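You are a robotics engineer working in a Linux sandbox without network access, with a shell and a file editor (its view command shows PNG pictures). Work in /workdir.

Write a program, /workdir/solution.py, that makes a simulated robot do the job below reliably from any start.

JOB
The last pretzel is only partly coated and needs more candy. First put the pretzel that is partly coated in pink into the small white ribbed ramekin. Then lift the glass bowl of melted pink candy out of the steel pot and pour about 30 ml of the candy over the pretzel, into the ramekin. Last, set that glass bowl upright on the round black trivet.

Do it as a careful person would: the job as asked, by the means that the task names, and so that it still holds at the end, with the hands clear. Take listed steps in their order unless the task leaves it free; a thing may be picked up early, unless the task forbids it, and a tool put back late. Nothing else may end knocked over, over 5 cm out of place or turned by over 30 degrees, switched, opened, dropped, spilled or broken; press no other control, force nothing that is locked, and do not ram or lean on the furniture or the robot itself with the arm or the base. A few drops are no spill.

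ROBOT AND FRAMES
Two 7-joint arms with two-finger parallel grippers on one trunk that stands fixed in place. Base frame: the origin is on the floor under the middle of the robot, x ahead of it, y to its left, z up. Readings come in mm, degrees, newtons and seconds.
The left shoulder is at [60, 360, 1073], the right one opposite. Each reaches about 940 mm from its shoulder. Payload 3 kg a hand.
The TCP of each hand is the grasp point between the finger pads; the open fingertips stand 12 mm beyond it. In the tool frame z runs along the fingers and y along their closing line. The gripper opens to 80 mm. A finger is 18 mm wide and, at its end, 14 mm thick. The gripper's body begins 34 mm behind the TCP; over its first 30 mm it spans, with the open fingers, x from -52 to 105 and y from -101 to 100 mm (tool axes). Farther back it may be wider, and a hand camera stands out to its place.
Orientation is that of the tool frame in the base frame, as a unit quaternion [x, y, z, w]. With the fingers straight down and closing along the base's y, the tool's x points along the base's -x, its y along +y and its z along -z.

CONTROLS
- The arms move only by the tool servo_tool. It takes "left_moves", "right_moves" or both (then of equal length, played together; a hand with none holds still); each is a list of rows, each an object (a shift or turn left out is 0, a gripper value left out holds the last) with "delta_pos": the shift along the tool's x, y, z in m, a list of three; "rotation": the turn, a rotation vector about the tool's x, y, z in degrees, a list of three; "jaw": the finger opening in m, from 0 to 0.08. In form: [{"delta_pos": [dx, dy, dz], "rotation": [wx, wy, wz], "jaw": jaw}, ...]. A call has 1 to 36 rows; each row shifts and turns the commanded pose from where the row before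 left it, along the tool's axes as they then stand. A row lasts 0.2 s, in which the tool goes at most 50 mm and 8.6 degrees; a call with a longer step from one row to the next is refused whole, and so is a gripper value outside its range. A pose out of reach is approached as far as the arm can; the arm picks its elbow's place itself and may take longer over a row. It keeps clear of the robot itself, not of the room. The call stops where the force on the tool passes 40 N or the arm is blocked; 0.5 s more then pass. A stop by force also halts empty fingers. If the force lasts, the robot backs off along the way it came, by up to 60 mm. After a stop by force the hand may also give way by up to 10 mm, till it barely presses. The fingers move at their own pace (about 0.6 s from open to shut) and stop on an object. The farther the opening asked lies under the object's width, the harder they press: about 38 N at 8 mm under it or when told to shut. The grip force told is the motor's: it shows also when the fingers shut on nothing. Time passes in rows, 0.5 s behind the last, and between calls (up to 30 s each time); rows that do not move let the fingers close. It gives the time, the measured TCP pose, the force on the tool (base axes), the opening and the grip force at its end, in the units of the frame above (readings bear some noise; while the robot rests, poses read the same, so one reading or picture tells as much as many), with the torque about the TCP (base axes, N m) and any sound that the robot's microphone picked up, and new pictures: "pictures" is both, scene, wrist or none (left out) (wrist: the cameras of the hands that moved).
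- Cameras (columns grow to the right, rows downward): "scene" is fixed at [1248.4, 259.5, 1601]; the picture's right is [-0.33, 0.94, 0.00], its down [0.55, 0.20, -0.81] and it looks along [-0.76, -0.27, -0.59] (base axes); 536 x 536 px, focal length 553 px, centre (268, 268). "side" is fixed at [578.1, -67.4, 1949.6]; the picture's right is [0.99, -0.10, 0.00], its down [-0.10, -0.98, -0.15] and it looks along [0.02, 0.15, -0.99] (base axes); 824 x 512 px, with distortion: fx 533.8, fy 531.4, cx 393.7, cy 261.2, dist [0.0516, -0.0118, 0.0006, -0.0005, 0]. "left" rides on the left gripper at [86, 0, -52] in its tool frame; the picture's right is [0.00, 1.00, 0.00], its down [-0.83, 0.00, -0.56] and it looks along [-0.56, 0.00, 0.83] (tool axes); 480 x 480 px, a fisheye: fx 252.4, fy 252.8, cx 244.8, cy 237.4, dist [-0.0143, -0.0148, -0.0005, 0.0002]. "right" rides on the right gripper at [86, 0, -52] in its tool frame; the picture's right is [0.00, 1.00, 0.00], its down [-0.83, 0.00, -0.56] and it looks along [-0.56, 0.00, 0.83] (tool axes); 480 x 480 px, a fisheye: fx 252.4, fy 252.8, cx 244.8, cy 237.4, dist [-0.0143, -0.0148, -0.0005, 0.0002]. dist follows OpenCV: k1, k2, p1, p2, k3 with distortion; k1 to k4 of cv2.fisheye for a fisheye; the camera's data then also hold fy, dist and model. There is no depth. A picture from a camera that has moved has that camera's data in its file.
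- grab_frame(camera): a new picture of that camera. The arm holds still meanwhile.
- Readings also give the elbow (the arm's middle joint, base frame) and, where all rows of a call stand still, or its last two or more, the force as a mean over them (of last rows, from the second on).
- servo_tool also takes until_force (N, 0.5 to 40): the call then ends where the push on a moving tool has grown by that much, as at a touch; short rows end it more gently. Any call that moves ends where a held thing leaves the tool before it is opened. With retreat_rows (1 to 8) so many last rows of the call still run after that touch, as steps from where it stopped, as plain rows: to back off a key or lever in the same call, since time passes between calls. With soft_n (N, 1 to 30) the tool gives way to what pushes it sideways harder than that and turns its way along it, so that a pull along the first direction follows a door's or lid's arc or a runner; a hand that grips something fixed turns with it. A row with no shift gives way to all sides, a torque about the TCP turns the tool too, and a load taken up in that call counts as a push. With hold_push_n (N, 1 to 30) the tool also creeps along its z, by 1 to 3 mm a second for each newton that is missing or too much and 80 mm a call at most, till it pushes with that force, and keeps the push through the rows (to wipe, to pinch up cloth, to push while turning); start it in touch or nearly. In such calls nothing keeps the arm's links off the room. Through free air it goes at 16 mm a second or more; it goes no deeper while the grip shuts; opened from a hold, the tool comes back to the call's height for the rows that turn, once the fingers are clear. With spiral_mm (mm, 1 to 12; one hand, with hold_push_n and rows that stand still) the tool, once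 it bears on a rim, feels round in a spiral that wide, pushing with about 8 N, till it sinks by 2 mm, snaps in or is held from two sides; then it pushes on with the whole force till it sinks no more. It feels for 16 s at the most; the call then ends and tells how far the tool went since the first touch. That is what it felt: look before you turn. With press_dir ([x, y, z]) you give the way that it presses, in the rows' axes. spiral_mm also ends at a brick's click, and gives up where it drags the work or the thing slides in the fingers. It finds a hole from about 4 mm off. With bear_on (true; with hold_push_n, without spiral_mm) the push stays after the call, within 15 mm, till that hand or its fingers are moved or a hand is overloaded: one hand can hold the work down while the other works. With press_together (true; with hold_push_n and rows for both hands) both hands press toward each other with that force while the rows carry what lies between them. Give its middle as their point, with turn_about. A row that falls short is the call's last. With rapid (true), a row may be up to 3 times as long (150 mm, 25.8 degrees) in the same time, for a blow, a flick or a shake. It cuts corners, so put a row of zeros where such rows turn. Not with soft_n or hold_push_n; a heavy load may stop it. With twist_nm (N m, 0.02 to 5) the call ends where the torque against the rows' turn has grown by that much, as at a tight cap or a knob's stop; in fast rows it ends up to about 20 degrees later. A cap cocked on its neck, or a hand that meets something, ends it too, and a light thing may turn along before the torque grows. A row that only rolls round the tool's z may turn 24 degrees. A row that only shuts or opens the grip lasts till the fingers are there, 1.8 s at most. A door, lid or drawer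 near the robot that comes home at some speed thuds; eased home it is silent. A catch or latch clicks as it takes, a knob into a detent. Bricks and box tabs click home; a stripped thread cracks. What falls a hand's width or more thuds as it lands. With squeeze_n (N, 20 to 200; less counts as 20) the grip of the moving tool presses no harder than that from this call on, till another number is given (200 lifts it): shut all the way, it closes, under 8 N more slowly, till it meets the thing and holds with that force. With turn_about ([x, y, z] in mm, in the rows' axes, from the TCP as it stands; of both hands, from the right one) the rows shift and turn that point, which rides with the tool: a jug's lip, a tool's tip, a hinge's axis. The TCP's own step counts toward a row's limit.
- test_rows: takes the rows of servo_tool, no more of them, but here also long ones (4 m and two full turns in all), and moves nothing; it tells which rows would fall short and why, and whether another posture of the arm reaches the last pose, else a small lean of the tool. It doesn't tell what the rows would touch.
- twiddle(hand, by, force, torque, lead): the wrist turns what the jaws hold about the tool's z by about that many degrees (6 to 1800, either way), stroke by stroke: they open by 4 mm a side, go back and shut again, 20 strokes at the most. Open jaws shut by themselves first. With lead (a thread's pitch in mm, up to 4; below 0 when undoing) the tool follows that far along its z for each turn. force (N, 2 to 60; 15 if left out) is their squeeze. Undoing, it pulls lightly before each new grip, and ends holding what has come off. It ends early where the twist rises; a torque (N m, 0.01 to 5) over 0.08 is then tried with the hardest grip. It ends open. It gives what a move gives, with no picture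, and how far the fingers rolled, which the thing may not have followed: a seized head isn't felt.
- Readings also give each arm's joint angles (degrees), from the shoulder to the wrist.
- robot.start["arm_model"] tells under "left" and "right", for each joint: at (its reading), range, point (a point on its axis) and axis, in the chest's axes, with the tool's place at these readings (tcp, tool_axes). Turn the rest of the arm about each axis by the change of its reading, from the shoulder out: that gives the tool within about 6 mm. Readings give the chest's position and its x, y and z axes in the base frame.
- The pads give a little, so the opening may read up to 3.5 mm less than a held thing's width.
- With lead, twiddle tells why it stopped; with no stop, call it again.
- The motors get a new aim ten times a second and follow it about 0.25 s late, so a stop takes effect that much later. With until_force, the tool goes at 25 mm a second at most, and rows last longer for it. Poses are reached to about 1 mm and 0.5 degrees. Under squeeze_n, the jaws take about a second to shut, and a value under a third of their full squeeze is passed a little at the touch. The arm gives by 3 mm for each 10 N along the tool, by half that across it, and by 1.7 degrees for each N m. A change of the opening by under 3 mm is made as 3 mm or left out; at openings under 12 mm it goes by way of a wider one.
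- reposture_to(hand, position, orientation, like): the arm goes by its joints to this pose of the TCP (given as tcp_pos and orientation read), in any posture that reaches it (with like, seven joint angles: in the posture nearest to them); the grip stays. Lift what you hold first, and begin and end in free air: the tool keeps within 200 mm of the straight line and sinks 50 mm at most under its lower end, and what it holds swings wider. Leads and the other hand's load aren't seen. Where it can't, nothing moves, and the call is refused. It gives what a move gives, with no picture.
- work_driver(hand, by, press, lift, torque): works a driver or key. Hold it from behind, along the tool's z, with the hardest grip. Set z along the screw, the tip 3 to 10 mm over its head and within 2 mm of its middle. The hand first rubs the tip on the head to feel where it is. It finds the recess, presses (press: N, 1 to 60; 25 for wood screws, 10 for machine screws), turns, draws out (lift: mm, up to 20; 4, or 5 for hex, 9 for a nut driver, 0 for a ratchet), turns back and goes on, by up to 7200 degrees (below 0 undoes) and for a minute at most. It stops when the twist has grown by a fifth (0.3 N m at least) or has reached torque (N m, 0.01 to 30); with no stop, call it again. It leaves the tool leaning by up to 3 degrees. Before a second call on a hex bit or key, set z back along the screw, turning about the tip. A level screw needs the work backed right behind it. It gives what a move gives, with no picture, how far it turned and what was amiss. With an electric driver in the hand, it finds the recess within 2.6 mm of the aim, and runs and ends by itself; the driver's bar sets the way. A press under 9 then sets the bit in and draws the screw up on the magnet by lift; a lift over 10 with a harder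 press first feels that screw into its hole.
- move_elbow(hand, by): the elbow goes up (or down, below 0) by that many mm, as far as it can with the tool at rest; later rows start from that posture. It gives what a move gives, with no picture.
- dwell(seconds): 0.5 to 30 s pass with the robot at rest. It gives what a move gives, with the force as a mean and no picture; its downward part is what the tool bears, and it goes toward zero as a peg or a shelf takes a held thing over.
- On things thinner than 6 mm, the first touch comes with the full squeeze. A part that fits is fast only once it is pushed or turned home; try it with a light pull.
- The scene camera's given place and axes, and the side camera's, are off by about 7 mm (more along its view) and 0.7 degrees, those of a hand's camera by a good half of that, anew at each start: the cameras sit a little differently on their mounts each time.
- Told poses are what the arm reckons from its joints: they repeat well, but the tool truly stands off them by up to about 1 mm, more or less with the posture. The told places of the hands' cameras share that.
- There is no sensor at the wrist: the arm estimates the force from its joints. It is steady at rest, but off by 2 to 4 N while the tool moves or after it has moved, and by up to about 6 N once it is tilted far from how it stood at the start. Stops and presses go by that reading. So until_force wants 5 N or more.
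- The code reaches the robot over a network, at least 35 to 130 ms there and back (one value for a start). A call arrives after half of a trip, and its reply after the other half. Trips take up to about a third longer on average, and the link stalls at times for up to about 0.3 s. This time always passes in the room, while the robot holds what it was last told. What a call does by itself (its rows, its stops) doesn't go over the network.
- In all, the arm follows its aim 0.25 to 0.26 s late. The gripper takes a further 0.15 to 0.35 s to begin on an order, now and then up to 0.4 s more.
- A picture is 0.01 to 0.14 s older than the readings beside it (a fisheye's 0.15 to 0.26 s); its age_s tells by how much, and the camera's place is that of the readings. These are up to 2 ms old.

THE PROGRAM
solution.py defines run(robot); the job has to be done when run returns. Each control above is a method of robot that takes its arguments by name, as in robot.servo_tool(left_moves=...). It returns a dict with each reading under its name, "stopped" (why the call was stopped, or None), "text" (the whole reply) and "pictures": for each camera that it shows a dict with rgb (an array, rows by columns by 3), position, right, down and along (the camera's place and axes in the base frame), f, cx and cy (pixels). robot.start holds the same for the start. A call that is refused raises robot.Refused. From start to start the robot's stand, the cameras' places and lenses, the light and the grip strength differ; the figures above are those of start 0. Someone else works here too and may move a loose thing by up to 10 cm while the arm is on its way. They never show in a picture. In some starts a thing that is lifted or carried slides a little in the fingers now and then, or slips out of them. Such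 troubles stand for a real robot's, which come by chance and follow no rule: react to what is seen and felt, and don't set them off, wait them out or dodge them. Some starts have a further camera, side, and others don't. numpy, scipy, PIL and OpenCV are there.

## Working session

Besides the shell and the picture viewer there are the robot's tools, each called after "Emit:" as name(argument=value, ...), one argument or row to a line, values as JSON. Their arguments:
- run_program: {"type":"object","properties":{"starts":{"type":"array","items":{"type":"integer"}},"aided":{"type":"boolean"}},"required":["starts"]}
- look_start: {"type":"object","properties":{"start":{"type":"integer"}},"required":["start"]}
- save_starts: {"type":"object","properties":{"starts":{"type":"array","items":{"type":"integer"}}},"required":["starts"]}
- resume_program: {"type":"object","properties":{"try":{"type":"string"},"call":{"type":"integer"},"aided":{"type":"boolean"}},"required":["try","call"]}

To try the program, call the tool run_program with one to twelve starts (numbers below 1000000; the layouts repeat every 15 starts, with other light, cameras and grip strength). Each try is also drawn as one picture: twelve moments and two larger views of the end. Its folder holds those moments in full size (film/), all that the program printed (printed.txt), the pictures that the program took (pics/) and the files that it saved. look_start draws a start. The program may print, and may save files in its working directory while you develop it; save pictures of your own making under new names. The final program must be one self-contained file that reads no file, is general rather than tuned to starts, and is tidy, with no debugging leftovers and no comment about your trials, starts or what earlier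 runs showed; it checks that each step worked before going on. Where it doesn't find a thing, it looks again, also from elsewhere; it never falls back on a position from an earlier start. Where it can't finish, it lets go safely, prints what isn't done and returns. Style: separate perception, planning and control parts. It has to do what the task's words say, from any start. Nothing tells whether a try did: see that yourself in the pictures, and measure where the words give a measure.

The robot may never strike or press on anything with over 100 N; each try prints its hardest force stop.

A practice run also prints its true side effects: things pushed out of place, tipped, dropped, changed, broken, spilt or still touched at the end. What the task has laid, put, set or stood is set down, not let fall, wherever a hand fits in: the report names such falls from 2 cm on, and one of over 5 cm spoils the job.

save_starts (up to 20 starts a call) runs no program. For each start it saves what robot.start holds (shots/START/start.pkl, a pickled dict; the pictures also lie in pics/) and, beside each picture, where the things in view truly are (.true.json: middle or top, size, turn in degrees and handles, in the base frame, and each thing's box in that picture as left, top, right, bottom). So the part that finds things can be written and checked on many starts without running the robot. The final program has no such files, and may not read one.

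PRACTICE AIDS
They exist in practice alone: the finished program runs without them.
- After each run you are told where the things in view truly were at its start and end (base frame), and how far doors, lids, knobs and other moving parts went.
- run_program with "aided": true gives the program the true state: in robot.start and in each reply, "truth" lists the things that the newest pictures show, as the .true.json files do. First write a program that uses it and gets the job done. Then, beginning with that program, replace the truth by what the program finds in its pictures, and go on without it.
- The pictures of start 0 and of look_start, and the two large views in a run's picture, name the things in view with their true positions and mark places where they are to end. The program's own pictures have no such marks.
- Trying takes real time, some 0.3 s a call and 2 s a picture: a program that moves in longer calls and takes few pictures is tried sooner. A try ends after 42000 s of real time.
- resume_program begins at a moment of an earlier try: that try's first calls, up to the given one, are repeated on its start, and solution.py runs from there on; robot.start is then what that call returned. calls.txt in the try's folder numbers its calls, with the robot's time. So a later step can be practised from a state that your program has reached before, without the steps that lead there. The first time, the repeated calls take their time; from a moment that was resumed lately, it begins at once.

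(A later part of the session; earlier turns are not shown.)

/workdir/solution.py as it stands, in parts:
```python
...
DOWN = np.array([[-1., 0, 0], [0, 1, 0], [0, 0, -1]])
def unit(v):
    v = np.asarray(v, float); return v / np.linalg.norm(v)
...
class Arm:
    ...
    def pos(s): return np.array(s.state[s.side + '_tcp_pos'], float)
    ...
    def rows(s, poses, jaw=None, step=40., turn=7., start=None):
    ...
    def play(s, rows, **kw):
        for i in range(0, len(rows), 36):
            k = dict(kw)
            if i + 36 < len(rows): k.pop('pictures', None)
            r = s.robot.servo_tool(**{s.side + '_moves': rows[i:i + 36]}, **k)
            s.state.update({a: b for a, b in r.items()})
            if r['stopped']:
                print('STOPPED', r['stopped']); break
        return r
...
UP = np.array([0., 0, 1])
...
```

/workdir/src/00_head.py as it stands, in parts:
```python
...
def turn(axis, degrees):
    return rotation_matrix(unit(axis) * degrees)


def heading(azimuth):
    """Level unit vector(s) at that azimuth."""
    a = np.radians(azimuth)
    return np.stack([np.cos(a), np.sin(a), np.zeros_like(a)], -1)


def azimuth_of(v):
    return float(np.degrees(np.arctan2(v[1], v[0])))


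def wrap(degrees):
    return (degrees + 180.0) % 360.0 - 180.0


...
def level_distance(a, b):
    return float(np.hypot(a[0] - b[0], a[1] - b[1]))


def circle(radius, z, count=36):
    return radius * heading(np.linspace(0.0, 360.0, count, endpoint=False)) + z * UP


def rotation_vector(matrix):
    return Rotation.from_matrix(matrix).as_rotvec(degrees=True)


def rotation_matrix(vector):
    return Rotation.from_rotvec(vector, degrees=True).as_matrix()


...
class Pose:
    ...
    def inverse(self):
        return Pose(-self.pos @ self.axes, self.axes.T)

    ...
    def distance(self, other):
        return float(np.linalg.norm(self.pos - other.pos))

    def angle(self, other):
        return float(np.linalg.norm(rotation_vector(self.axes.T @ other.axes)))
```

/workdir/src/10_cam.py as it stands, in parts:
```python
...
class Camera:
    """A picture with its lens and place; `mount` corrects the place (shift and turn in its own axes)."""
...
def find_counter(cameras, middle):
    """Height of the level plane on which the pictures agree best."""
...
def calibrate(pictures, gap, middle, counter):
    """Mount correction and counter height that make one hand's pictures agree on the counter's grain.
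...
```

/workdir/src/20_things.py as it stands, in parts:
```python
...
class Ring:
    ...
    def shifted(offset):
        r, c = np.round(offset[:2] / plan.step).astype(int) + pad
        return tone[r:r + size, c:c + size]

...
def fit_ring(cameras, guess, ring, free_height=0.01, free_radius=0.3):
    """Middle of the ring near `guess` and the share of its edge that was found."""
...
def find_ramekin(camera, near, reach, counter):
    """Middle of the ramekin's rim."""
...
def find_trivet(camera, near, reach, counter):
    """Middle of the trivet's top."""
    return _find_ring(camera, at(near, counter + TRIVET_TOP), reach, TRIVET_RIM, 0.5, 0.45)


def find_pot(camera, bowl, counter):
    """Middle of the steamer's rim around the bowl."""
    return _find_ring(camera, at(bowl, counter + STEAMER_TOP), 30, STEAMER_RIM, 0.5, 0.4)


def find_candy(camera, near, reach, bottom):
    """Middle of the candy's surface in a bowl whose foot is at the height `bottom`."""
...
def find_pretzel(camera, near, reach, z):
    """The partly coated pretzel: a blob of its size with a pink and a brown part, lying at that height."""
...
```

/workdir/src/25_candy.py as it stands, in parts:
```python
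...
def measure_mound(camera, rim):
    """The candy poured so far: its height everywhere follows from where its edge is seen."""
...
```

```bash
cd /workdir; cat > src/30_plan.py <<'E'
# ======================================================================================
# Planning
# ======================================================================================

SHOULDER = {"left": np.array([60.0, 360.0, 1073.0]), "right": np.array([60.0, -360.0, 1073.0])}
MIDDLE_YAW = {"left": -54.0, "right": 56.0}  # the wrist rolls about 160 degrees to either side of this
HAND_LENGTH, WRIST_OFFSET, ARM_LENGTH = 207.0, 88.0, 700.0

SPOUT = np.array([0.0, BOWL_RADIUS, 0.0])  # bowl frame: middle of the rim, x to the grip, y to the spout
THROW = 10.0  # how far beyond the spout the candy lands
USUAL_SAG = 5.5  # how far the bowl dips in a grip on its rim
BOWL_OUTLINE = np.concatenate([circle(BOWL_RADIUS, 0), circle(66, -58), circle(52, -BOWL_HEIGHT)])
HAND_OUTLINE = np.array([(x, y, z) for x in (-52, 25, 105) for y in (-100, 0, 100) for z in (-34, -64)], float)


def spare_reach(side, pose):
    """How much farther the arm could stretch at this pose of its tool."""
    fingers = pose.axes[:, 2]
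    arm = SHOULDER[side] - (pose.pos - HAND_LENGTH * fingers)
    along = arm @ fingers
    return ARM_LENGTH - np.hypot(along, np.linalg.norm(arm - along * fingers) - WRIST_OFFSET)


def hand_down(pos, yaw, lean=0.0):
    return Pose(np.asarray(pos, float), turn(UP, yaw) @ turn([0, 1, 0], lean) @ DOWN)


def _yaw_and_lean(side, axes):
    _, _, z, w = Rotation.from_matrix(axes @ DOWN).as_quat()
    yaw = MIDDLE_YAW[side] + wrap(2 * np.degrees(np.arctan2(z, w)) - MIDDLE_YAW[side])
    return yaw, rotation_vector(turn(UP, -yaw) @ axes @ DOWN)


def path(side, start, goal, step=45.0, spin=8.0):
    """Poses of a straight move with a soft start and end, yawing the way round that the wrist allows."""
    (yaw, lean), (to_yaw, to_lean) = _yaw_and_lean(side, start.axes), _yaw_and_lean(side, goal.axes)
    span = max(start.distance(goal) / step, (abs(to_yaw - yaw) + np.linalg.norm(to_lean - lean)) / spin)
    count = int(np.ceil(span)) + (2 if span > 1 else 1)
    pace = np.minimum(np.minimum(np.arange(1, count + 1), np.arange(count, 0, -1)), 3)
    return [Pose(start.pos + share * (goal.pos - start.pos),
                 turn(UP, yaw + share * (to_yaw - yaw)) @ rotation_matrix(lean + share * (to_lean - lean)) @ DOWN)
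            for share in np.cumsum(pace) / pace.sum()]


def view_pose(eye, target, down, above=10.0):
    """Tool pose with the camera at `eye` and the target so many degrees above the picture's middle."""
    along = unit(target - eye)
    right = unit(np.cross(down, along))
    along = turn(right, -above) @ along
    axes = Rotation.from_matrix(np.array([right, np.cross(along, right), along]).T @ EYE_AXES).as_matrix()
    return Pose(eye - axes @ EYE_IN_TOOL, axes)


def view_from_above(side, target, height):
    """Tool pose that looks down on the target, from as nearly above it as the arm reaches."""
    for back in np.arange(0.0, 400.0, 20.0):
        eye = target + height * UP + back * unit(at(SHOULDER[side] - target, 0))
        pose = view_pose(eye, target, heading(180.0))
        if spare_reach(side, pose) > 15:
            break
    return pose


def survey_poses(side):
    """Views of the counter in front of one shoulder, differing enough to calibrate that hand's camera."""
    y, z, way = (250.0, 1210.0, -1) if side == "left" else (-210.0, 1170.0, 1)
    return [hand_down((x, y, z + rise), way * yaw, lean)
            for x, rise, yaw, lean in ((540, 10, 0, 20), (620, -10, 90, 0), (590, -30, 175, 55), (620, 0, 175, 25))]


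def search_spots(near):
    """Where to look for a thing: where it was, then around that place."""
    return [near] + [near + 130 * heading(azimuth) for azimuth in (0.0, 90.0, 270.0, 180.0)]


def pretzel_yaw(pretzel):
    """Yaw at which the fingers close across the pretzel's width."""
    return 70 + wrap(2 * (pretzel.azimuth - 70)) / 2


def rim_grips(bowl, pot):
    """Azimuths at which to pinch the bowl's rim, those with the most room beside the pot's wall first."""
    azimuths = [a for a in (70.0, 100.0, 150.0, 200.0) if spare_reach("left", rim_grip(bowl, a).shifted(110 * UP)) > 0]
    return sorted(azimuths, key=lambda a: (bowl - pot) @ heading(a))


def rim_grip(rim, azimuth):
    return hand_down(rim + BOWL_WALL * heading(azimuth), azimuth + 90)


def usual_hold(tool, rim, azimuth):
    """The bowl's pose in the tool frame as it is expected once the bowl hangs in the grip."""
    return Pose(np.zeros(3), turn([1, 0, 0], USUAL_SAG)) @ tool.inverse() @ Pose(rim, turn(UP, azimuth))


def level_bowl(rim, azimuth, hold):
    """Tool pose that holds the bowl level, with the grip at that azimuth."""
    return Pose(rim, turn(UP, azimuth)) @ hold.inverse()


def onset_tilt(fill):
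    """Tilt at which candy standing that high over the bowl's foot reaches the rim."""
    return 45.0 - 0.9 * (fill - 22.0)


@dataclass(frozen=True)
class Pour:
    """A pour to the side of the grip, toward `azimuth`, with the spout kept over one spot."""
    azimuth: float
    rise: float  # room between the bowl and the ramekin's rim

    def bowl(self, target, tilt):
        axes = turn(UP, self.azimuth - 90) @ turn([1, 0, 0], -tilt)
        lowest = ((BOWL_OUTLINE - SPOUT) @ axes.T)[:, 2].min()
        return Pose(target - THROW * heading(self.azimuth) + (self.rise - lowest) * UP - axes @ SPOUT, axes)

    def tool(self, target, tilt, hold):
        return self.bowl(target, tilt) @ hold.inverse()

    def watch(self, rim):
        """Tool pose from which the other hand sees both the spout and the inside of the ramekin."""
        target = rim - 15 * UP
        for aside in (28.0, 20.0, 10.0):
            eye = target + 185 * (np.cos(np.radians(58)) * heading(self.azimuth + aside) + np.sin(np.radians(58)) * UP)
            pose = view_pose(eye, target, -UP)
            if spare_reach("right", pose) > 10:
                break
        return pose


def _is_free(poses, hold, pot):
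    """Whether the left arm reaches all these poses with hand and bowl clear of the pot, whose top is `pot`."""
    outline = np.concatenate([HAND_OUTLINE, hold.place(BOWL_OUTLINE)])
    for pose in poses:
        points = pose.place(outline) - pot
        if spare_reach("left", pose) < 0 or ((np.hypot(*points.T[:2]) < POT_REACH + 10) & (points[:, 2] < 12)).any():
            return False
    return True


def plan_pour(start, hold, rim, pot):
    """A pour into the ramekin and the tool poses that lead to it from `start`, or None."""
    facing = azimuth_of(SHOULDER["left"] - rim) + 88
    carried = (start @ hold).pos
    for rise in (18.0, 55.0, 95.0):
        for swing in (0, 10, -10, 20, -20, 30, -30, -45, -60):
            pour = Pour(facing + swing, rise)
            tilted = [pour.tool(rim, tilt, hold) for tilt in (15, 30, 45, 60)]
            if not _is_free(tilted, hold, pot) or spare_reach("right", pour.watch(rim)) < 0:
                continue
            for back in (0.0, 40.0, 80.0, 120.0, 180.0):
                over = at(pour.bowl(rim, 15).pos + back * heading(facing - 70), carried[2])
                via = level_bowl(over, pour.azimuth - 90, hold)
                if _is_free(path("left", start, via, 25) + path("left", via, tilted[0], 15), hold, pot):
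                    return pour, [via, tilted[0]]
    return None


def plan_set_down(trivet, hold):
    """Tool pose that stands the bowl on the trivet, as near its middle as the arm reaches, or None."""
    facing = azimuth_of(SHOULDER["left"] - trivet)
    for back in np.arange(0.0, 36.0, 5.0):
        pose = level_bowl(trivet + back * heading(facing) + BOWL_HEIGHT * UP, facing, hold)
        if spare_reach("left", pose.shifted(45 * UP)) > -10:
            return pose
    return None


E
cat > src/40_control.py <<'E'
# ======================================================================================
# Control
# ======================================================================================


class Mishap(Exception):
    """A move or a step did not turn out as planned."""


class Arm:
    """One arm with its gripper and camera. `state` holds the latest readings and is shared by both arms."""

    def __init__(self, robot, side, state):
        self.robot, self.side, self.state = robot, side, state
        self.mount = None

    @property
    def pose(self):
        return Pose(np.array(self.state[f"{self.side}_tcp_pos"], float),
                    Rotation.from_quat(self.state[f"{self.side}_orientation"]).as_matrix())

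    @property
    def gap(self):
        return self.state[f"{self.side}_finger_gap"]

    @property
    def load(self):
        """Downward force on the tool."""
        return -self.state[f"{self.side}_wrist_force"][2]

    def _play(self, rows, **options):
        """Runs the rows; returns why they were stopped, if they were."""
        for first in range(0, len(rows), 36):
            self.state.update(self.robot.servo_tool(**{f"{self.side}_moves": rows[first:first + 36]}, **options))
            if self.state["stopped"]:
                break
        return self.state["stopped"]

    def _rows(self, poses, start):
        steps = [before.inverse() @ after for before, after in zip([start] + poses, poses)]
        return [{"delta_pos": (s.pos / 1000).tolist(), "rotation": rotation_vector(s.axes).tolist()} for s in steps]

    def follow(self, poses, start=None):
        stopped = self._play(self._rows(poses, start or self.pose))
        if stopped:
            raise Mishap(f"the {self.side} arm was stopped: {stopped}")

    def move(self, goal, step=45.0, spin=8.0, within=None):
        """Straight move through free air; with `within` the tool has to arrive that near the goal."""
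        self.follow(path(self.side, self.pose, goal, step, spin))
        if within and (self.pose.distance(goal) > within or self.pose.angle(goal) > within):
            self.follow(path(self.side, self.pose, goal, step, spin))
            if self.pose.distance(goal) > within or self.pose.angle(goal) > within:
                raise Mishap(f"the {self.side} arm does not reach {np.round(goal.pos)}")

    def rise_to(self, z, step=30.0):
        if self.pose.pos[2] < z:
            self.move(Pose(at(self.pose.pos, z), self.pose.axes), step)

    def feel_toward(self, goal, force=6.0, step=2.5):
        """Slow move that ends at the first touch; tells whether there was one."""
        return bool(self._play(self._rows(path(self.side, self.pose, goal, step), self.pose), until_force=force))

    def open(self, width):
        self._play([{"jaw": width / 1000}])

    def shut(self, squeeze):
        self._play([{"jaw": 0.0}], squeeze_n=squeeze)

    def look(self):
        """The hand camera's picture, once the hand has come to rest."""
        self._play([{}, {}], pictures="wrist")
        return Camera(self.state["pictures"][self.side], self.mount, self.gap)

    def glance(self):
        """The hand camera's picture at once; for a hand that is at rest already."""
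        return Camera(self.robot.grab_frame(camera=self.side)["pictures"][self.side], self.mount, self.gap)


E
cat > src/50_job.py <<'E'
# ======================================================================================
# The job
# ======================================================================================

TARGET_ML = 30.0
ATTEMPTS = 4


class Job:
    """The left hand handles the bowl; the right one handles the pretzel and then watches the pour."""

    def __init__(self, robot):
        state = dict(robot.start)
        self.left, self.right = Arm(robot, "left", state), Arm(robot, "right", state)
        self.counter = None
        self.pretzel = self.ramekin = self.trivet = self.candy = self.pot = None  # where each was last seen
        self.fill = None  # height of the candy over the bowl's foot
        self.hold = None  # the bowl's pose in the left tool's frame, while it is held

    # ---- looking -------------------------------------------------------------------

    def survey(self):
        """Calibrates both hand cameras on the counter and notes roughly where everything is."""
        views, heights = {}, []
        for arm in (self.right, self.left):
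            pictures = [arm.state["pictures"][arm.side]] if arm.side in arm.state["pictures"] else []
            for pose in survey_poses(arm.side):
                arm.move(pose)
                arm.look()
                pictures.append(arm.state["pictures"][arm.side])
            middle = arm.pose.pos + [60, 0, 0]
            rough = find_counter([Camera(p, None, arm.gap) for p in pictures], middle)
            arm.mount, height, agreeing = calibrate(pictures, arm.gap, middle, rough)
            if agreeing < 60:
                raise Mishap(f"the {arm.side} camera does not make out the counter")
            heights.append(height)
            views[arm] = Camera(pictures[-1], arm.mount, arm.gap), middle
        self.counter = float(np.mean(heights))
        camera, middle = views[self.right]
        self.trivet = self.locate(self.right, "trivet", self.see_trivet, middle, camera)
        self.ramekin = self.locate(self.right, "ramekin", self.see_ramekin, middle, camera)
        self.pretzel = self.locate(self.right, "pretzel", self.see_pretzel, middle, camera)
        camera, middle = views[self.left]
        self.candy = self.locate(self.left, "bowl of candy", self.see_candy, middle, camera)

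    def see_trivet(self, camera, near, reach):
        return find_trivet(camera, near, reach, self.counter)

    def see_ramekin(self, camera, near, reach):
        return find_ramekin(camera, near, reach, self.counter)

    def see_candy(self, camera, near, reach):
        return find_candy(camera, near, reach, self.counter + BOWL_RIM_IN_POT - BOWL_HEIGHT)

    def see_pretzel(self, camera, near, reach):
        """The pretzel, at the height of what it lies on."""
        for support, place, radius in ((TRIVET_TOP, self.trivet, TRIVET_RADIUS - 5),
                                       (RAMEKIN_TOP - RAMEKIN_DEPTH, self.ramekin, RAMEKIN_MOUTH), (0, near, np.inf)):
            pretzel = find_pretzel(camera, near, reach, self.counter + support + PRETZEL_THICKNESS / 2)
            if pretzel and level_distance(pretzel.pos, place) < radius:
                return pretzel
        return None

    def locate(self, arm, name, see, near, camera=None):
        """Finds a thing in the picture given, or else from above its last place and from around that."""
        found = see(camera, near, 280) if camera else None
        level = self.counter + (110 if arm is self.left else 30)
        for spot in search_spots(at(near, level)):
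            if found is not None:
                break
            view = view_from_above(arm.side, spot, 215)
            arm.rise_to(view.pos[2] - 30)
            arm.move(view)
            found = see(arm.look(), spot, 180)
        if found is None:
            raise Mishap(f"the {name} is not to be seen")
        return found

    # ---- the pretzel ---------------------------------------------------------------

    def put_pretzel_into_ramekin(self):
        for _ in range(ATTEMPTS):
            try:
                self.pick_pretzel()
                self.lower_pretzel()
            except Mishap as mishap:
                print(f"Trying the pretzel again: {mishap}.")
                self.let_go_of_pretzel()
            self.ramekin = self.locate(self.right, "ramekin", self.see_ramekin, self.ramekin)
            self.pretzel = self.locate(self.right, "pretzel", self.see_pretzel, self.ramekin, self.right.glance())
            if level_distance(self.pretzel.pos, self.ramekin) < RAMEKIN_FLOOR - 10:
                return
        raise Mishap("the pretzel could not be put into the ramekin")

    def pick_pretzel(self):
        arm = self.right
        arm.open(58)
        for _ in range(ATTEMPTS):
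            aim = self.pretzel
            hover = hand_down(aim.pos + 60 * UP, pretzel_yaw(aim))
            arm.move(hover, within=4)
            camera = arm.look()
            trivet = self.see_trivet(camera, self.trivet, 130)
            self.trivet = self.trivet if trivet is None else trivet
            self.pretzel = self.locate(arm, "pretzel", self.see_pretzel, aim.pos, camera)
            if level_distance(self.pretzel.pos, aim.pos) < 8 and arm.pose.distance(hover) < 5:
                break
        else:
            raise Mishap("the pretzel does not stay in one place")

        under = self.pretzel.pos + (FINGER_TIP - PRETZEL_THICKNESS / 2) * UP  # TCP with the fingertips on its support
        yaw = pretzel_yaw(self.pretzel)
        arm.move(hand_down(under + 14 * UP, yaw), step=15, within=3)
        seen = find_pretzel(arm.look(), under, 25, self.pretzel.pos[2])
        if seen is None or level_distance(seen.pos, under) > 8:
            raise Mishap("the pretzel is no longer between the fingers")
        arm.feel_toward(hand_down(under - 7 * UP, yaw), force=5, step=1.5)
        if arm.pose.pos[2] > under[2] + 6:
            raise Mishap("the fingers met something beside the pretzel")
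        arm.move(hand_down(at(under, arm.pose.pos[2] + 3.5), yaw))
        arm.shut(20)
        if not 20 < arm.gap < 50:
            raise Mishap("the fingers missed the pretzel")

    def lower_pretzel(self):
        arm = self.right
        axes = hand_down(arm.pose.pos, pretzel_yaw(self.pretzel)).axes
        carry = self.ramekin[2] + 52
        arm.rise_to(carry, step=20)
        for _ in range(ATTEMPTS):
            aim = self.ramekin
            arm.move(Pose(at(aim, carry), axes), step=30, within=4)
            camera = arm.look()
            if arm.gap < 15:
                raise Mishap("the pretzel slipped out")
            self.ramekin = self.locate(arm, "ramekin", self.see_ramekin, aim, camera)
            if level_distance(self.ramekin, aim) < 8 and abs(arm.pose.pos[2] - carry) < 5:
                break
        else:
            raise Mishap("the ramekin does not stay in one place")

        held = find_pretzel(camera, arm.pose.pos, 25, arm.pose.pos[2] - 9)
        overhang = np.clip((held.pos - arm.pose.pos) @ axes[:, 0], -4, 4) if held else 0.0
        mouth = Pose(self.ramekin - overhang * axes[:, 0], axes)
        arm.move(mouth.shifted(24 * UP), step=15, within=3)
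        arm.feel_toward(mouth.shifted(-11 * UP), step=4)
        if arm.pose.pos[2] > mouth.pos[2] - 4:
            raise Mishap("the pretzel caught on the ramekin")
        arm.open(arm.gap + 5)
        arm.move(mouth.shifted(60 * UP), step=12)

    def let_go_of_pretzel(self):
        """Lays a pretzel that is still held back where it came from, and raises the open hand."""
        arm = self.right
        if arm.gap > 15 and arm.state["right_gripper_force"] > 8:
            back = Pose(self.pretzel.pos + 9 * UP, arm.pose.axes)
            arm.rise_to(self.ramekin[2] + 45)
            arm.move(Pose(at(back.pos, arm.pose.pos[2]), back.axes))
            arm.feel_toward(back, step=5)
            arm.open(arm.gap + 10)
        arm.rise_to(self.ramekin[2] + 60)
        arm.open(58)

    # ---- the bowl ------------------------------------------------------------------

    def lift_bowl(self):
        arm = self.left
        self.right.move(view_from_above("right", self.trivet, 240))
        for attempt in range(ATTEMPTS):
            try:
                self.grip_bowl(attempt)
                arm.move(level_bowl(self.over_pot(12), self.grip_azimuth, self.hold), step=4, spin=1.5)
                self.check_hold()
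                arm.move(level_bowl(self.over_pot(88), self.grip_azimuth, self.hold), step=12)
                self.check_hold()
                return
            except Mishap as mishap:
                print(f"Trying the bowl again: {mishap}.")
                self.leave_bowl_in_pot()
        raise Mishap("the bowl could not be lifted")

    def over_pot(self, height):
        """Middle of the bowl's rim when it is lifted that far."""
        return at(self.candy, self.counter + BOWL_RIM_IN_POT + height)

    def grip_bowl(self, attempt):
        arm = self.left
        arm.open(80)
        for _ in range(ATTEMPTS):
            aim = self.candy
            self.candy = self.locate(arm, "bowl of candy", self.see_candy, aim)
            if level_distance(self.candy, aim) < 15:
                break
        pot = find_pot(arm.glance(), self.candy, self.counter)
        self.pot = at(self.candy if pot is None else pot, self.counter + POT_TOP)
        rim = self.over_pot(0)
        self.fill = self.candy[2] - (rim[2] - BOWL_HEIGHT)
        azimuths = rim_grips(rim, self.pot)
        if not azimuths:
            raise Mishap("the bowl is out of reach")
        self.grip_azimuth = azimuths[attempt // 2 % len(azimuths)]
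        grip = rim_grip(rim, self.grip_azimuth)
        arm.move(grip.shifted(50 * UP), within=4)
        arm.open(18)
        seen = self.see_candy(arm.look(), rim, 120)
        if seen is not None and level_distance(seen, rim) > 8:
            self.candy = seen
            raise Mishap("the bowl has moved")
        arm.move(grip.shifted(20 * UP), step=15, within=3)
        arm.feel_toward(grip.shifted(-24 * UP))
        if arm.pose.pos[2] > rim[2] - 10:
            raise Mishap("the fingers did not get down over the rim")
        arm.move(Pose(at(grip.pos, arm.pose.pos[2] + 0.5), grip.axes))
        arm.shut(200)
        self.hold = usual_hold(arm.pose, rim, self.grip_azimuth)
        if not 1 < arm.gap < 8:
            raise Mishap("the fingers are not on the bowl's wall")

    def check_hold(self):
        self.left.look()
        if self.left.gap < 1.5:
            self.hold = None
            raise Mishap("the bowl slipped out")

    def leave_bowl_in_pot(self):
        arm = self.left
        if self.hold is not None:
            arm.feel_toward(level_bowl(self.over_pot(-6), self.grip_azimuth, self.hold), step=4)
            self.hold = None
        arm.open(18)
        arm.rise_to(self.over_pot(50)[2], step=15)

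    def pour(self):
        left, right = self.left, self.right
        right.open(0)
        plan = plan_pour(left.pose, self.hold, self.ramekin, self.pot)
        if plan is None:
            raise Mishap("there is no pose from which to pour into the ramekin")
        pour, way = plan
        watch = pour.watch(self.ramekin)
        right.move(watch.shifted(60 * UP))
        right.move(watch)
        camera = right.look()
        self.ramekin = self.locate(right, "ramekin", self.see_ramekin, self.ramekin, camera)
        rim, _ = fit_ring([camera], self.ramekin, RAMEKIN_RIM, free_height=5, free_radius=0.01)
        empty = measure_mound(camera, rim)
        for pose in way:
            left.move(pose, step=22, spin=5, within=5)
        self.check_hold()
        right.glance()

        target = self.ramekin.copy()
        tilt = onset_tilt(self.fill) - 7
        left.follow([pour.tool(target, t, self.hold) for t in np.linspace(16, tilt, 20)])
        self.check_hold()
        poured = []
        while tilt < 70:
            mound = measure_mound(right.glance(), rim)
            poured.append(max(mound.ml - empty.ml, 0) if mound else 0.0)
            ml = float(np.median(poured[-3:]))
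            if mound:
                print(f"tilt {tilt:.1f} ml {mound.ml:.1f} {np.round(mound.middle, 1)}")
            if ml > TARGET_ML - 7:
                break
            before = pour.tool(target, tilt, self.hold)
            if mound and ml > 3:
                target -= np.clip(0.15 * mound.middle, -1, 1)
            tilt += 0.5 if ml < 1 else 0.22
            left.follow([pour.tool(target, tilt, self.hold)], before)
        left.follow([pour.tool(target, t, self.hold) for t in np.linspace(tilt - 3, tilt - 12, 4)])
        right.glance()
        left.follow([pour.tool(target, t, self.hold) for t in np.linspace(tilt - 13, 10, 16)])
        mound = measure_mound(right.look(), rim)
        print(f"end ml {mound.ml:.1f} {np.round(mound.middle, 1)}")
        self.check_hold()

    def set_bowl_on_trivet(self):
        left, right = self.left, self.right
        right.rise_to(right.pose.pos[2] + 60)
        self.trivet = self.locate(right, "trivet", self.see_trivet, self.trivet)
        eye = self.trivet + 230 * heading(255.0) + 260 * UP
        right.move(view_pose(eye, self.trivet, -UP, above=-10))
        stand = plan_set_down(self.trivet, self.hold)
        if stand is None:
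            raise Mishap("the trivet is out of reach")
        left.rise_to(stand.pos[2] + 62, step=15)
        left.move(stand.shifted(62 * UP), step=22, spin=4)
        self.check_hold()
        right.glance()
        left.move(stand.shifted(14 * UP), step=10, within=4)
        left.feel_toward(stand.shifted(-14 * UP), step=1.5)
        left.look()
        left.open(20)
        self.hold = None
        left.rise_to(left.pose.pos[2] + 60, step=12)
        left.move(view_from_above("left", self.trivet, 240))
        seen = find_candy(left.look(), self.trivet, 120, self.trivet[2])
        print("candy seen", seen)


def run(robot):
    job = Job(robot)
    steps = [("finding the things", job.survey),
             ("putting the pretzel into the ramekin", job.put_pretzel_into_ramekin),
             ("lifting the bowl out of the pot", job.lift_bowl),
             ("pouring the candy", job.pour),
             ("setting the bowl on the trivet", job.set_bowl_on_trivet)]
    for index, (name, step) in enumerate(steps):
        try:
            step()
        except (Mishap, robot.Refused) as mishap:
            print(f"Stopped, because {mishap}. Not done: {'; '.join(name for name, _ in steps[index:])}.")
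            return
    print("Done.")
E
cat > dev/wrap.py <<'E'


# ---------------- development wrapper (not part of the final program) ----------------
import pickle as _pk, builtins as _b, sys as _sys, traceback as _tb
_log = open('log.txt', 'w')
def LOG(*a):
    _log.write(' '.join(str(x) for x in a) + '\n'); _log.flush()
def print(*a):
    LOG('PRINT', *a)
    if not str(a[0]).startswith('tilt'): _b.print(*a)
_count = [0]; _job = [None]
class _Spy:
    def __init__(s, robot): s.r = robot; s.start = robot.start; s.Refused = robot.Refused; s.n = 0; s.last = dict(robot.start)
    def __getattr__(s, name):
        f = getattr(s.r, name)
        def call(**kw):
            r = f(**kw); s.n += 1; s.last.update(r)
            who = [fr.name for fr in _tb.extract_stack()[:-1] if fr.name not in ('_play', 'follow', 'call')][-2:]
            sides = [h for h in ('left', 'right') if h + '_moves' in kw]
            for h in sides:
                p = Pose(np.array(r[h + '_tcp_pos']), Rotation.from_quat(r[h + '_orientation']).as_matrix())
                yaw, lean = _yaw_and_lean(h, p.axes)
                LOG(s.n, '/'.join(who), h[0], len(kw[h + '_moves']), 't%.1f' % r['time_s'], p.pos.tolist(), 'yaw %.1f' % yaw, np.round(lean[:2], 1).tolist(), 'F', r[h + '_wrist_force'], 'gap', r[h + '_finger_gap'], r[h + '_gripper_force'], 'spare %.0f' % spare_reach(h, p), r['stopped'] or '')
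            for c, p in r.get('pictures', {}).items():
                j = _job[0]
                extra = dict(truth=r.get('truth'), t=s.last['time_s'], who=who, gap=s.last[c + '_finger_gap'], mount=getattr(j, c).mount if j else None, counter=j.counter,
                             left=(s.last['left_tcp_pos'], s.last['left_orientation']), hold=None if j.hold is None else (j.hold.pos, j.hold.axes), ramekin=j.ramekin)
                _pk.dump(dict(p, **extra), open('k_%03d_%s.pkl' % (s.n, c), 'wb'))
                T = {t['name']: t for t in r.get('truth') or []}
                LOG(s.n, '/'.join(who), 'PIC', c, *['%s %s y%s t%s' % (n[:5], T[n]['centre'], T[n]['yaw'], T[n]['tilt']) for n in ('pink dipped pretzel', 'ramekin', 'glass dipping bowl', 'trivet') if n in T])
            return r
        return call
_init = Job.__init__
def _init2(self, robot):
    _init(self, robot); _job[0] = self
Job.__init__ = _init2
def WEIGH(job):
    R = job.right; Q = DOWN
    job.left.move(hand_down([480, 250, 1230], -170))
    k = job.locate(R, 'ramekin', job.see_ramekin, job.ramekin)
    for el, az in ((88, 200), (58, 263), (45, 200)):
        c = k - 15 * UP
        R.move(view_pose(c + 185 * (np.cos(np.radians(el)) * heading(az) + np.sin(np.radians(el)) * UP), c, heading(az) - UP)); R.look()
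    R.rise_to(1060)
    scale = np.array([job.candy[0] - 5, -565])
    g = np.array([k[0], k[1] - 42, 953.])
    R.move(Pose(g + [0, 0, 110], Q)); R.open(22); R.move(Pose(g + [0, 0, 30], Q)); R.move(Pose(g, Q), step=8)
    R.shut(200); R.move(Pose(g + [0, 0, 70], Q), step=15)
    h = np.array([scale[0] + 15, scale[1] - 42, 953. + 19])
    R.move(Pose(g + [100, -100, 110], Q), step=25); R.move(Pose(h + [60, 0, 90], Q), step=25); R.move(Pose(h + [0, 0, 30], Q), step=25); R.move(Pose(h, Q), step=8); R.open(22); R.move(Pose(h + [0, 0, 60], Q))
    c = np.array([scale[0] - 60, scale[1], 933.])
    R.move(view_pose(c + [-60, 0, 150], c, heading(0.), 10)); cam = R.look()
    from PIL import Image
    Image.fromarray(cam.rgb).save('scale.png')
_run = run
def run(robot):
    spy = _Spy(robot)
    try:
        _run(spy)
        j = _job[0]; LOG('JOB', j.counter, j.left.mount, j.right.mount, j.fill, j.candy, j.ramekin, j.trivet)
        if DEV.get('weigh'): WEIGH(j)
    except Exception:
        _b.print(_tb.format_exc()[-900:])
E
cat > dev/build.sh <<'E'
#!/bin/bash
# usage: build.sh [extra python]   (no argument: the final program)
cd /workdir; cat src/[0-9]*.py > solution.py
if [ $# -gt 0 ]; then cat dev/wrap.py >> solution.py; echo "DEV = {}" >> solution.py; echo -e "$1" >> solution.py; fi
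python3 -m py_compile solution.py && wc -l solution.py
E
chmod +x dev/build.sh; sed -i '/global DBG/d' src/25_candy.py
python3 - <<'E'
s=open('/workdir/src/50_job.py').read()
s=s.replace('''        self.counter = None
''','''        self.first_pictures = state["pictures"]
        self.counter = None
''').replace('''[arm.state["pictures"][arm.side]] if arm.side in arm.state["pictures"] else []''','''[self.first_pictures[arm.side]]''')
s=s.replace("        self.hold = None  # the bowl's","        self.grip_azimuth = None\n        self.hold = None  # the bowl's")
open('/workdir/src/50_job.py','w').write(s)
E
cat > /tmp/a.py <<'E'
exec(open('/workdir/dev/u.py').read())
p=view_pose(np.array([660,-239,1110.]),np.array([660,-209,937.]),heading(90.)); print(p.pos)
for sh in (0,-100):
  rim=np.array([690+sh,277,1076.]); pot=np.array([699+sh,280,1061.]); az=rim_grips(rim,pot); print(az)
  g=rim_grip(rim,az[0]).shifted(-19*UP); hold=usual_hold(g,rim,az[0]); st=level_bowl(rim+88*UP,az[0],hold); print(hold.pos,st.pos,spare_reach('left',st),_yaw_and_lean('left',st.axes))
  for d in [(0,0),(100,0),(-100,0),(0,100),(0,-100),(70,-70),(70,70)]:
    k=np.array([750+sh+d[0],-60+d[1],960.]); t=time.time(); pl=plan_pour(st,hold,k,pot)
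    sd=plan_set_down(np.array([660+sh+d[0],-210+d[1],932.]),hold)
    print(sh,d,pl and (round(pl[0].azimuth),pl[0].rise,[w.pos.round() for w in pl[1]],round(spare_reach('right',pl[0].watch(k))),pl[0].watch(k).pos.round()),sd and sd.pos.round(),'%.1f'%(time.time()-t))
E
python3 /tmp/a.py | sed 's/array//g;s/np.float64//g'
```

```text
[ 660.   -168.68 1038.2 ]
[70.0, 100.0, 150.0, 200.0]
[  0.    69.01 -12.44] [ 713.09  340.43 1145.  ] 62.8838568068378 ((-200.0), ([ 5.5, -0. , -0. ]))
0 (0, 0) (237, 18.0, [([ 739.,   46., 1145.]), ([ 742.,   50., 1045.])], 121, ([ 740., -162., 1001.])) [ 611. -164.  987.] 0.0
0 (100, 0) None None 0.0
0 (-100, 0) (233, 18.0, [([ 647.,   46., 1145.]), ([ 650.,   50., 1045.])], 240, ([ 633., -161., 1001.])) [ 515. -159.  987.] 0.0
0 (0, 100) (213, 95.0, [([ 742.,  146., 1145.]), ([ 786.,  144., 1122.])], 190, ([ 700.,  -50., 1001.])) [607. -68. 987.] 0.0
0 (0, -100) None [ 592. -234.  987.] 0.0
0 (70, -70) None None 0.0
0 (70, 70) (243, 18.0, [([ 757.,  119., 1145.]), ([ 799.,  118., 1045.])], 15, ([ 822.,  -93., 1001.])) [ 676. -100.  987.] 0.0
[70.0, 100.0, 150.0, 200.0]
[ -0.    69.01 -12.44] [ 613.09  340.43 1145.  ] 150.89477020349284 ((-200.0), ([ 5.5, -0. , -0. ]))
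-100 (0, 0) (233, 18.0, [([ 647.,   46., 1145.]), ([ 650.,   50., 1045.])], 240, ([ 633., -161., 1001.])) [ 515. -159.  987.] 0.0
-100 (100, 0) (237, 18.0, [([ 739.,   46., 1145.]), ([ 742.,   50., 1045.])], 121, ([ 740., -162., 1001.])) [ 611. -164.  987.] 0.0
-100 (-100, 0) (227, 18.0, [([ 556.,   46., 1145.]), ([ 559.,   50., 1045.])], 361, ([ 524., -159., 1001.])) [ 421. -155.  987.] 0.0
-100 (0, 100) (220, 95.0, [([ 671.,  145., 1145.]), ([ 674.,  148., 1122.])], 267, ([ 611.,  -55., 1001.])) [511. -64. 987.] 0.0
-100 (0, -100) (227, 18.0, [([ 658.,  -54., 1145.]), ([ 661.,  -50., 1045.])], 265, ([ 623., -259., 1001.])) [ 520. -256.  987.] 0.0
-100 (70, -70) (231, 18.0, [([ 681.,  -11., 1145.]), ([ 722.,  -20., 1045.])], 175, ([ 701., -231., 1001.])) [ 585. -230.  987.] 0.0
-100 (70, 70) (250, 18.0, [([ 685.,  111., 1145.]), ([ 686.,  115., 1045.])], 81, ([ 734.,  -92., 1001.])) [579. -95. 987.] 0.0
```

```bash
cd /workdir; ls -la src dev | head -50; grep -n "truth" src/*.py; dev/build.sh "Job.pour = lambda self: _dry(self)
def _dry(self):
    left, right = self.left, self.right
    right.open(0)
    pour, way = plan_pour(left.pose, self.hold, self.ramekin, self.pot)
    watch = pour.watch(self.ramekin)
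    right.move(watch.shifted(60 * UP)); right.move(watch); right.look()
    for pose in way: left.move(pose, step=22, spin=5, within=5)
    self.check_hold(); right.glance()
    left.follow([pour.tool(self.ramekin, t, self.hold) for t in np.linspace(16, 30, 14)])
    self.check_hold(); right.glance()
    left.follow([pour.tool(self.ramekin, t, self.hold) for t in np.linspace(29, 10, 14)])
    self.check_hold()
"
```

```text
dev:
total 92
drwxr-xr-x  2 agent agent 4096 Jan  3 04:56 .
drwxr-xr-x 10 agent agent 4096 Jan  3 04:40 ..
-rw-r--r--  1 agent agent 4307 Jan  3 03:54 base.py
-rwxr-xr-x  1 agent agent  298 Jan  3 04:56 build.sh
-rw-r--r--  1 agent agent 2218 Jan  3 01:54 cam.py
-rw-r--r--  1 agent agent 1235 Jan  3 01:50 e1.py
-rw-r--r--  1 agent agent 2486 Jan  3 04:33 e10.py
-rw-r--r--  1 agent agent 1705 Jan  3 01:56 e2.py
-rw-r--r--  1 agent agent 1877 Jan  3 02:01 e3.py
-rw-r--r--  1 agent agent 1171 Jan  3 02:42 e4.py
-rw-r--r--  1 agent agent 2254 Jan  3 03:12 e5.py
-rw-r--r--  1 agent agent 1204 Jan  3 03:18 e6.py
-rw-r--r--  1 agent agent  724 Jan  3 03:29 e7.py
-rw-r--r--  1 agent agent 1212 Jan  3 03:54 e8.py
-rw-r--r--  1 agent agent  689 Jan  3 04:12 e9.py
-rwxr-xr-x  1 agent agent  104 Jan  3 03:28 lg.sh
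-rw-r--r--  1 agent agent  740 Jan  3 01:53 mont.py
-rw-r--r--  1 agent agent 1477 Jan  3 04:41 mounts.pkl
-rw-r--r--  1 agent agent  444 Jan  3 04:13 pz.py
-rw-r--r--  1 agent agent 1154 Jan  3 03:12 t.py
-rw-r--r--  1 agent agent 2472 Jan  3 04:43 u.py
-rw-r--r--  1 agent agent 3664 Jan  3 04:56 wrap.py

src:
total 64
drwxr-xr-x  2 agent agent  4096 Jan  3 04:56 .
drwxr-xr-x 10 agent agent  4096 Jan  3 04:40 ..
-rw-r--r--  1 agent agent  2937 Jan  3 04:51 00_head.py
-rw-r--r--  1 agent agent  9888 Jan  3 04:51 10_cam.py
-rw-r--r--  1 agent agent  6788 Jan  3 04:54 20_things.py
-rw-r--r--  1 agent agent  2296 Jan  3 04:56 25_candy.py
-rw-r--r--  1 agent agent  7694 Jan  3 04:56 30_plan.py
-rw-r--r--  1 agent agent  3321 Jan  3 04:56 40_control.py
-rw-r--r--  1 agent agent 14562 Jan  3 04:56 50_job.py
1147 solution.py
```

Emit:
run_program(
  starts=[20,21,22],
  aided=true,
)

```text
start 20: the program ran to its end; ended at 160 s after 80 calls; force stops 0; side effects: none; picture: runs/013_start20/film.png
truly, at the start (base frame, mm): pink dipped pretzel middle [610.0, -209.0, 937.0], turned -90.0 degrees; ramekin middle [700.0, -60.0, 938.0], turned -90.0 degrees; glass dipping bowl middle [640.0, 277.0, 1038.0], turned -90.0 degrees; trivet middle [610.0, -210.0, 924.0], turned -90.0 degrees; steamer insert middle [649.0, 280.0, 1025.0], turned -80.0 degrees; steel pot middle [649.0, 279.0, 988.0], turned -80.0 degrees; small glass bowl middle [618.0, 105.0, 934.0], turned -90.0 degrees; ribbed spoon middle [631.0, 20.0, 923.0], turned -6.0 degrees; parchment sheet middle [691.0, 26.0, 917.0], its own corners [[539.0, 300.0, 915.0], [546.0, -272.0, 926.0], [840.0, -191.0, 948.0], [844.0, 300.0, 915.0]], 99% lying open; parchment box lid middle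 [833.0, -237.0, 956.0], turned to -0.0 degrees (shut 0.0, open 150.0); parchment paper box middle [833.0, -237.0, 935.0], turned -143.0 degrees; kitchen scale middle [635.0, -565.0, 924.0], turned -90.0 degrees
truly, at the end (base frame, mm): pink dipped pretzel middle [701.0, -55.0, 928.0], turned -88.0 degrees; ramekin middle [701.0, -59.0, 938.0], turned -91.0 degrees; glass dipping bowl middle [609.0, -211.0, 970.0], turned -26.0 degrees; trivet middle [610.0, -210.0, 924.0], turned -90.0 degrees; kitchen scale middle [635.0, -565.0, 924.0], turned -90.0 degrees; kitchen scale tare button middle [549.0, -620.0, 934.0], slid to -0.0 (shut 0.0, open 2.0); ribbed spoon middle [631.0, 20.0, 923.0], turned -6.0 degrees; parchment box lid middle [833.0, -237.0, 956.0], turned to -0.0 degrees (shut 0.0, open 150.0); parchment sheet middle [691.0, 26.0, 918.0], its own corners [[539.0, 300.0, 915.0], [546.0, -272.0, 926.0], [833.0, -183.0, 963.0], [844.0, 300.0, 915.0]], 99% lying open; parchment paper box middle [833.0, -237.0, 935.0], turned -143.0 degrees; dial middle [870.0, -430.0, 963.0], turned to 0.0 degrees (shut 0.0, open 355.0); kitchen timer middle [870.0, -430.0, 932.0], turned -105.0 degrees; small glass bowl middle [618.0, 105.0, 934.0], turned -90.0 degrees; lid middle [850.0, -575.0, 974.0], turned -87.0 degrees; treat box middle [850.0, -575.0, 945.0], turned -87.0 degrees
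truly, parts that move: parchment box lid turns from 0 (shut) to 150 (open) degrees: -0 at the start, -0 to -0 on the way, -0 at the end; dial turns from 0 (shut) to 355 (open) degrees: 0 at the start, 0 to 0 on the way, 0 at the end; fourth island drawer slides from 0 (shut) to 420 (open) mm: 0 at the start, 0 to 0 on the way, 0 at the end; kitchen scale tare button slides from 0 (shut) to 2 (open) mm: -0 at the start, -0 to -0 on the way, -0 at the end
candy seen [ 605.98820693 -218.7448515   975.26081515]
Done.

start 21: the program ran to its end; ended at 136 s after 71 calls; force stops 0; side effects: candy bowl is still touched; picture: runs/013_start21/film.png
truly, at the start (base frame, mm): pink dipped pretzel middle [660.0, -209.0, 937.0], turned -90.0 degrees; ramekin middle [750.0, -60.0, 938.0], turned -90.0 degrees; glass dipping bowl middle [690.0, 277.0, 1038.0], turned -90.0 degrees; trivet middle [660.0, -210.0, 924.0], turned -90.0 degrees; steamer insert middle [699.0, 280.0, 1025.0], turned -80.0 degrees; steel pot middle [699.0, 279.0, 988.0], turned -80.0 degrees; small glass bowl middle [668.0, 105.0, 934.0], turned -90.0 degrees; kitchen scale middle [685.0, -565.0, 924.0], turned -90.0 degrees; parchment box lid middle [883.0, -237.0, 956.0], turned to -0.0 degrees (shut 0.0, open 150.0); ribbed spoon middle [681.0, 20.0, 923.0], turned -6.0 degrees; kitchen scale tare button middle [599.0, -620.0, 934.0], slid to -0.0 (shut 0.0, open 2.0); parchment paper box middle [883.0, -237.0, 935.0], turned -143.0 degrees; dial middle [920.0, -430.0, 963.0], turned to 0.0 degrees (shut 0.0, open 355.0); parchment sheet middle [741.0, 26.0, 918.0], its own corners [[589.0, 300.0, 915.0], [596.0, -272.0, 926.0], [886.0, -187.0, 955.0], [894.0, 300.0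, 915.0]], 99% lying open; kitchen timer middle [920.0, -430.0, 932.0], turned -105.0 degrees
truly, at the end (base frame, mm): pink dipped pretzel middle [750.0, -59.0, 928.0], turned -89.0 degrees; ramekin middle [750.0, -60.0, 938.0], turned -90.0 degrees; glass dipping bowl middle [794.0, 7.0, 1126.0], turned -14.0 degrees; trivet middle [660.0, -210.0, 924.0], turned -90.0 degrees; parchment sheet middle [741.0, 26.0, 918.0], its own corners [[589.0, 300.0, 915.0], [596.0, -272.0, 926.0], [888.0, -188.0, 952.0], [894.0, 300.0, 915.0]], 99% lying open; ribbed spoon middle [681.0, 20.0, 923.0], turned -6.0 degrees; small glass bowl middle [668.0, 105.0, 934.0], turned -90.0 degrees; parchment box lid middle [883.0, -237.0, 956.0], turned to -0.0 degrees (shut 0.0, open 150.0); parchment paper box middle [883.0, -237.0, 935.0], turned -143.0 degrees; steamer insert middle [699.0, 281.0, 1025.0], turned -80.0 degrees; steel pot middle [698.0, 279.0, 988.0], turned -79.0 degrees; spoon rest middle [970.0, 0.0, 929.0], turned 0.0 degrees; candy-coated spoon middle [968.0, -8.0, 934.0], turned 1.0 degrees; dial middle [920.0, -430.0, 963.0], turned to 0.0 degrees (shut 0.0, open 355.0); kitchen timer middle [920.0, -430.0, 932.0], turned -105.0 degrees; kitchen scale middle [685.0, -565.0, 924.0], turned -90.0 degrees
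truly, parts that move: parchment box lid turns from 0 (shut) to 150 (open) degrees: -0 at the start, -0 to -0 on the way, -0 at the end; kitchen scale tare button slides from 0 (shut) to 2 (open) mm: -0 at the start, -0 to -0 on the way, -0 at the end; dial turns from 0 (shut) to 355 (open) degrees: 0 at the start, 0 to 0 on the way, 0 at the end
Trying the bowl again: the fingers did not get down over the rim.
Stopped, because the left arm does not reach [ 741.   50. 1042.]. Not done: pouring the candy; setting the bowl on the trivet.

start 22: the program ran to its end; ended at 162 s after 81 calls; force stops 0; side effects: none; picture: runs/013_start22/film.png
truly, at the start (base frame, mm): pink dipped pretzel middle [560.0, -209.0, 937.0], turned -90.0 degrees; ramekin middle [650.0, -60.0, 938.0], turned -90.0 degrees; glass dipping bowl middle [590.0, 277.0, 1038.0], turned -90.0 degrees; trivet middle [560.0, -210.0, 924.0], turned -90.0 degrees; steamer insert middle [599.0, 280.0, 1025.0], turned -79.0 degrees; steel pot middle [598.0, 280.0, 988.0], turned -80.0 degrees; small glass bowl middle [568.0, 105.0, 934.0], turned -90.0 degrees; ribbed spoon middle [581.0, 20.0, 923.0], turned -6.0 degrees; parchment box lid middle [783.0, -237.0, 956.0], turned to -0.0 degrees (shut 0.0, open 150.0); parchment sheet middle [641.0, 26.0, 917.0], its own corners [[489.0, 300.0, 915.0], [496.0, -271.0, 926.0], [789.0, -190.0, 949.0], [794.0, 300.0, 915.0]], 99% lying open; kitchen towel middle [639.0, 395.0, 917.0], its own corners [[473.0, 566.0, 917.0], [519.0, 198.0, 917.0], [803.0, 224.0, 917.0], [765.0, 588.0, 917.0]], 100% lying open; parchment paper box middle [783.0, -237.0, 935.0], turned -143.0 degrees
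truly, at the end (base frame, mm): pink dipped pretzel middle [649.0, -58.0, 928.0], turned -88.0 degrees; ramekin middle [650.0, -60.0, 938.0], turned -90.0 degrees; glass dipping bowl middle [561.0, -209.0, 970.0], turned -30.0 degrees; trivet middle [560.0, -210.0, 924.0], turned -90.0 degrees; kitchen scale middle [585.0, -565.0, 924.0], turned -90.0 degrees; kitchen scale tare button middle [499.0, -620.0, 934.0], slid to -0.0 (shut 0.0, open 2.0); ribbed spoon middle [581.0, 20.0, 923.0], turned -6.0 degrees; parchment box lid middle [783.0, -237.0, 956.0], turned to -0.0 degrees (shut 0.0, open 150.0); parchment sheet middle [641.0, 26.0, 917.0], its own corners [[489.0, 300.0, 915.0], [496.0, -272.0, 926.0], [786.0, -184.0, 956.0], [794.0, 300.0, 915.0]], 99% lying open; parchment paper box middle [783.0, -237.0, 935.0], turned -143.0 degrees; dial middle [820.0, -430.0, 963.0], turned to 0.0 degrees (shut 0.0, open 355.0); kitchen timer middle [820.0, -430.0, 932.0], turned -105.0 degrees; small glass bowl middle [568.0, 105.0, 934.0], turned -90.0 degrees; lid middle [800.0, -575.0, 974.0], turned -87.0 degrees; treat box middle [800.0, -575.0, 945.0], turned -87.0 degrees
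truly, parts that move: parchment box lid turns from 0 (shut) to 150 (open) degrees: -0 at the start, -0 to -0 on the way, -0 at the end; dial turns from 0 (shut) to 355 (open) degrees: 0 at the start, 0 to 0 on the way, 0 at the end; kitchen scale tare button slides from 0 (shut) to 2 (open) mm: -0 at the start, -0 to -0 on the way, -0 at the end
candy seen [ 556.51899395 -218.30276775  972.44206517]
Done.
```

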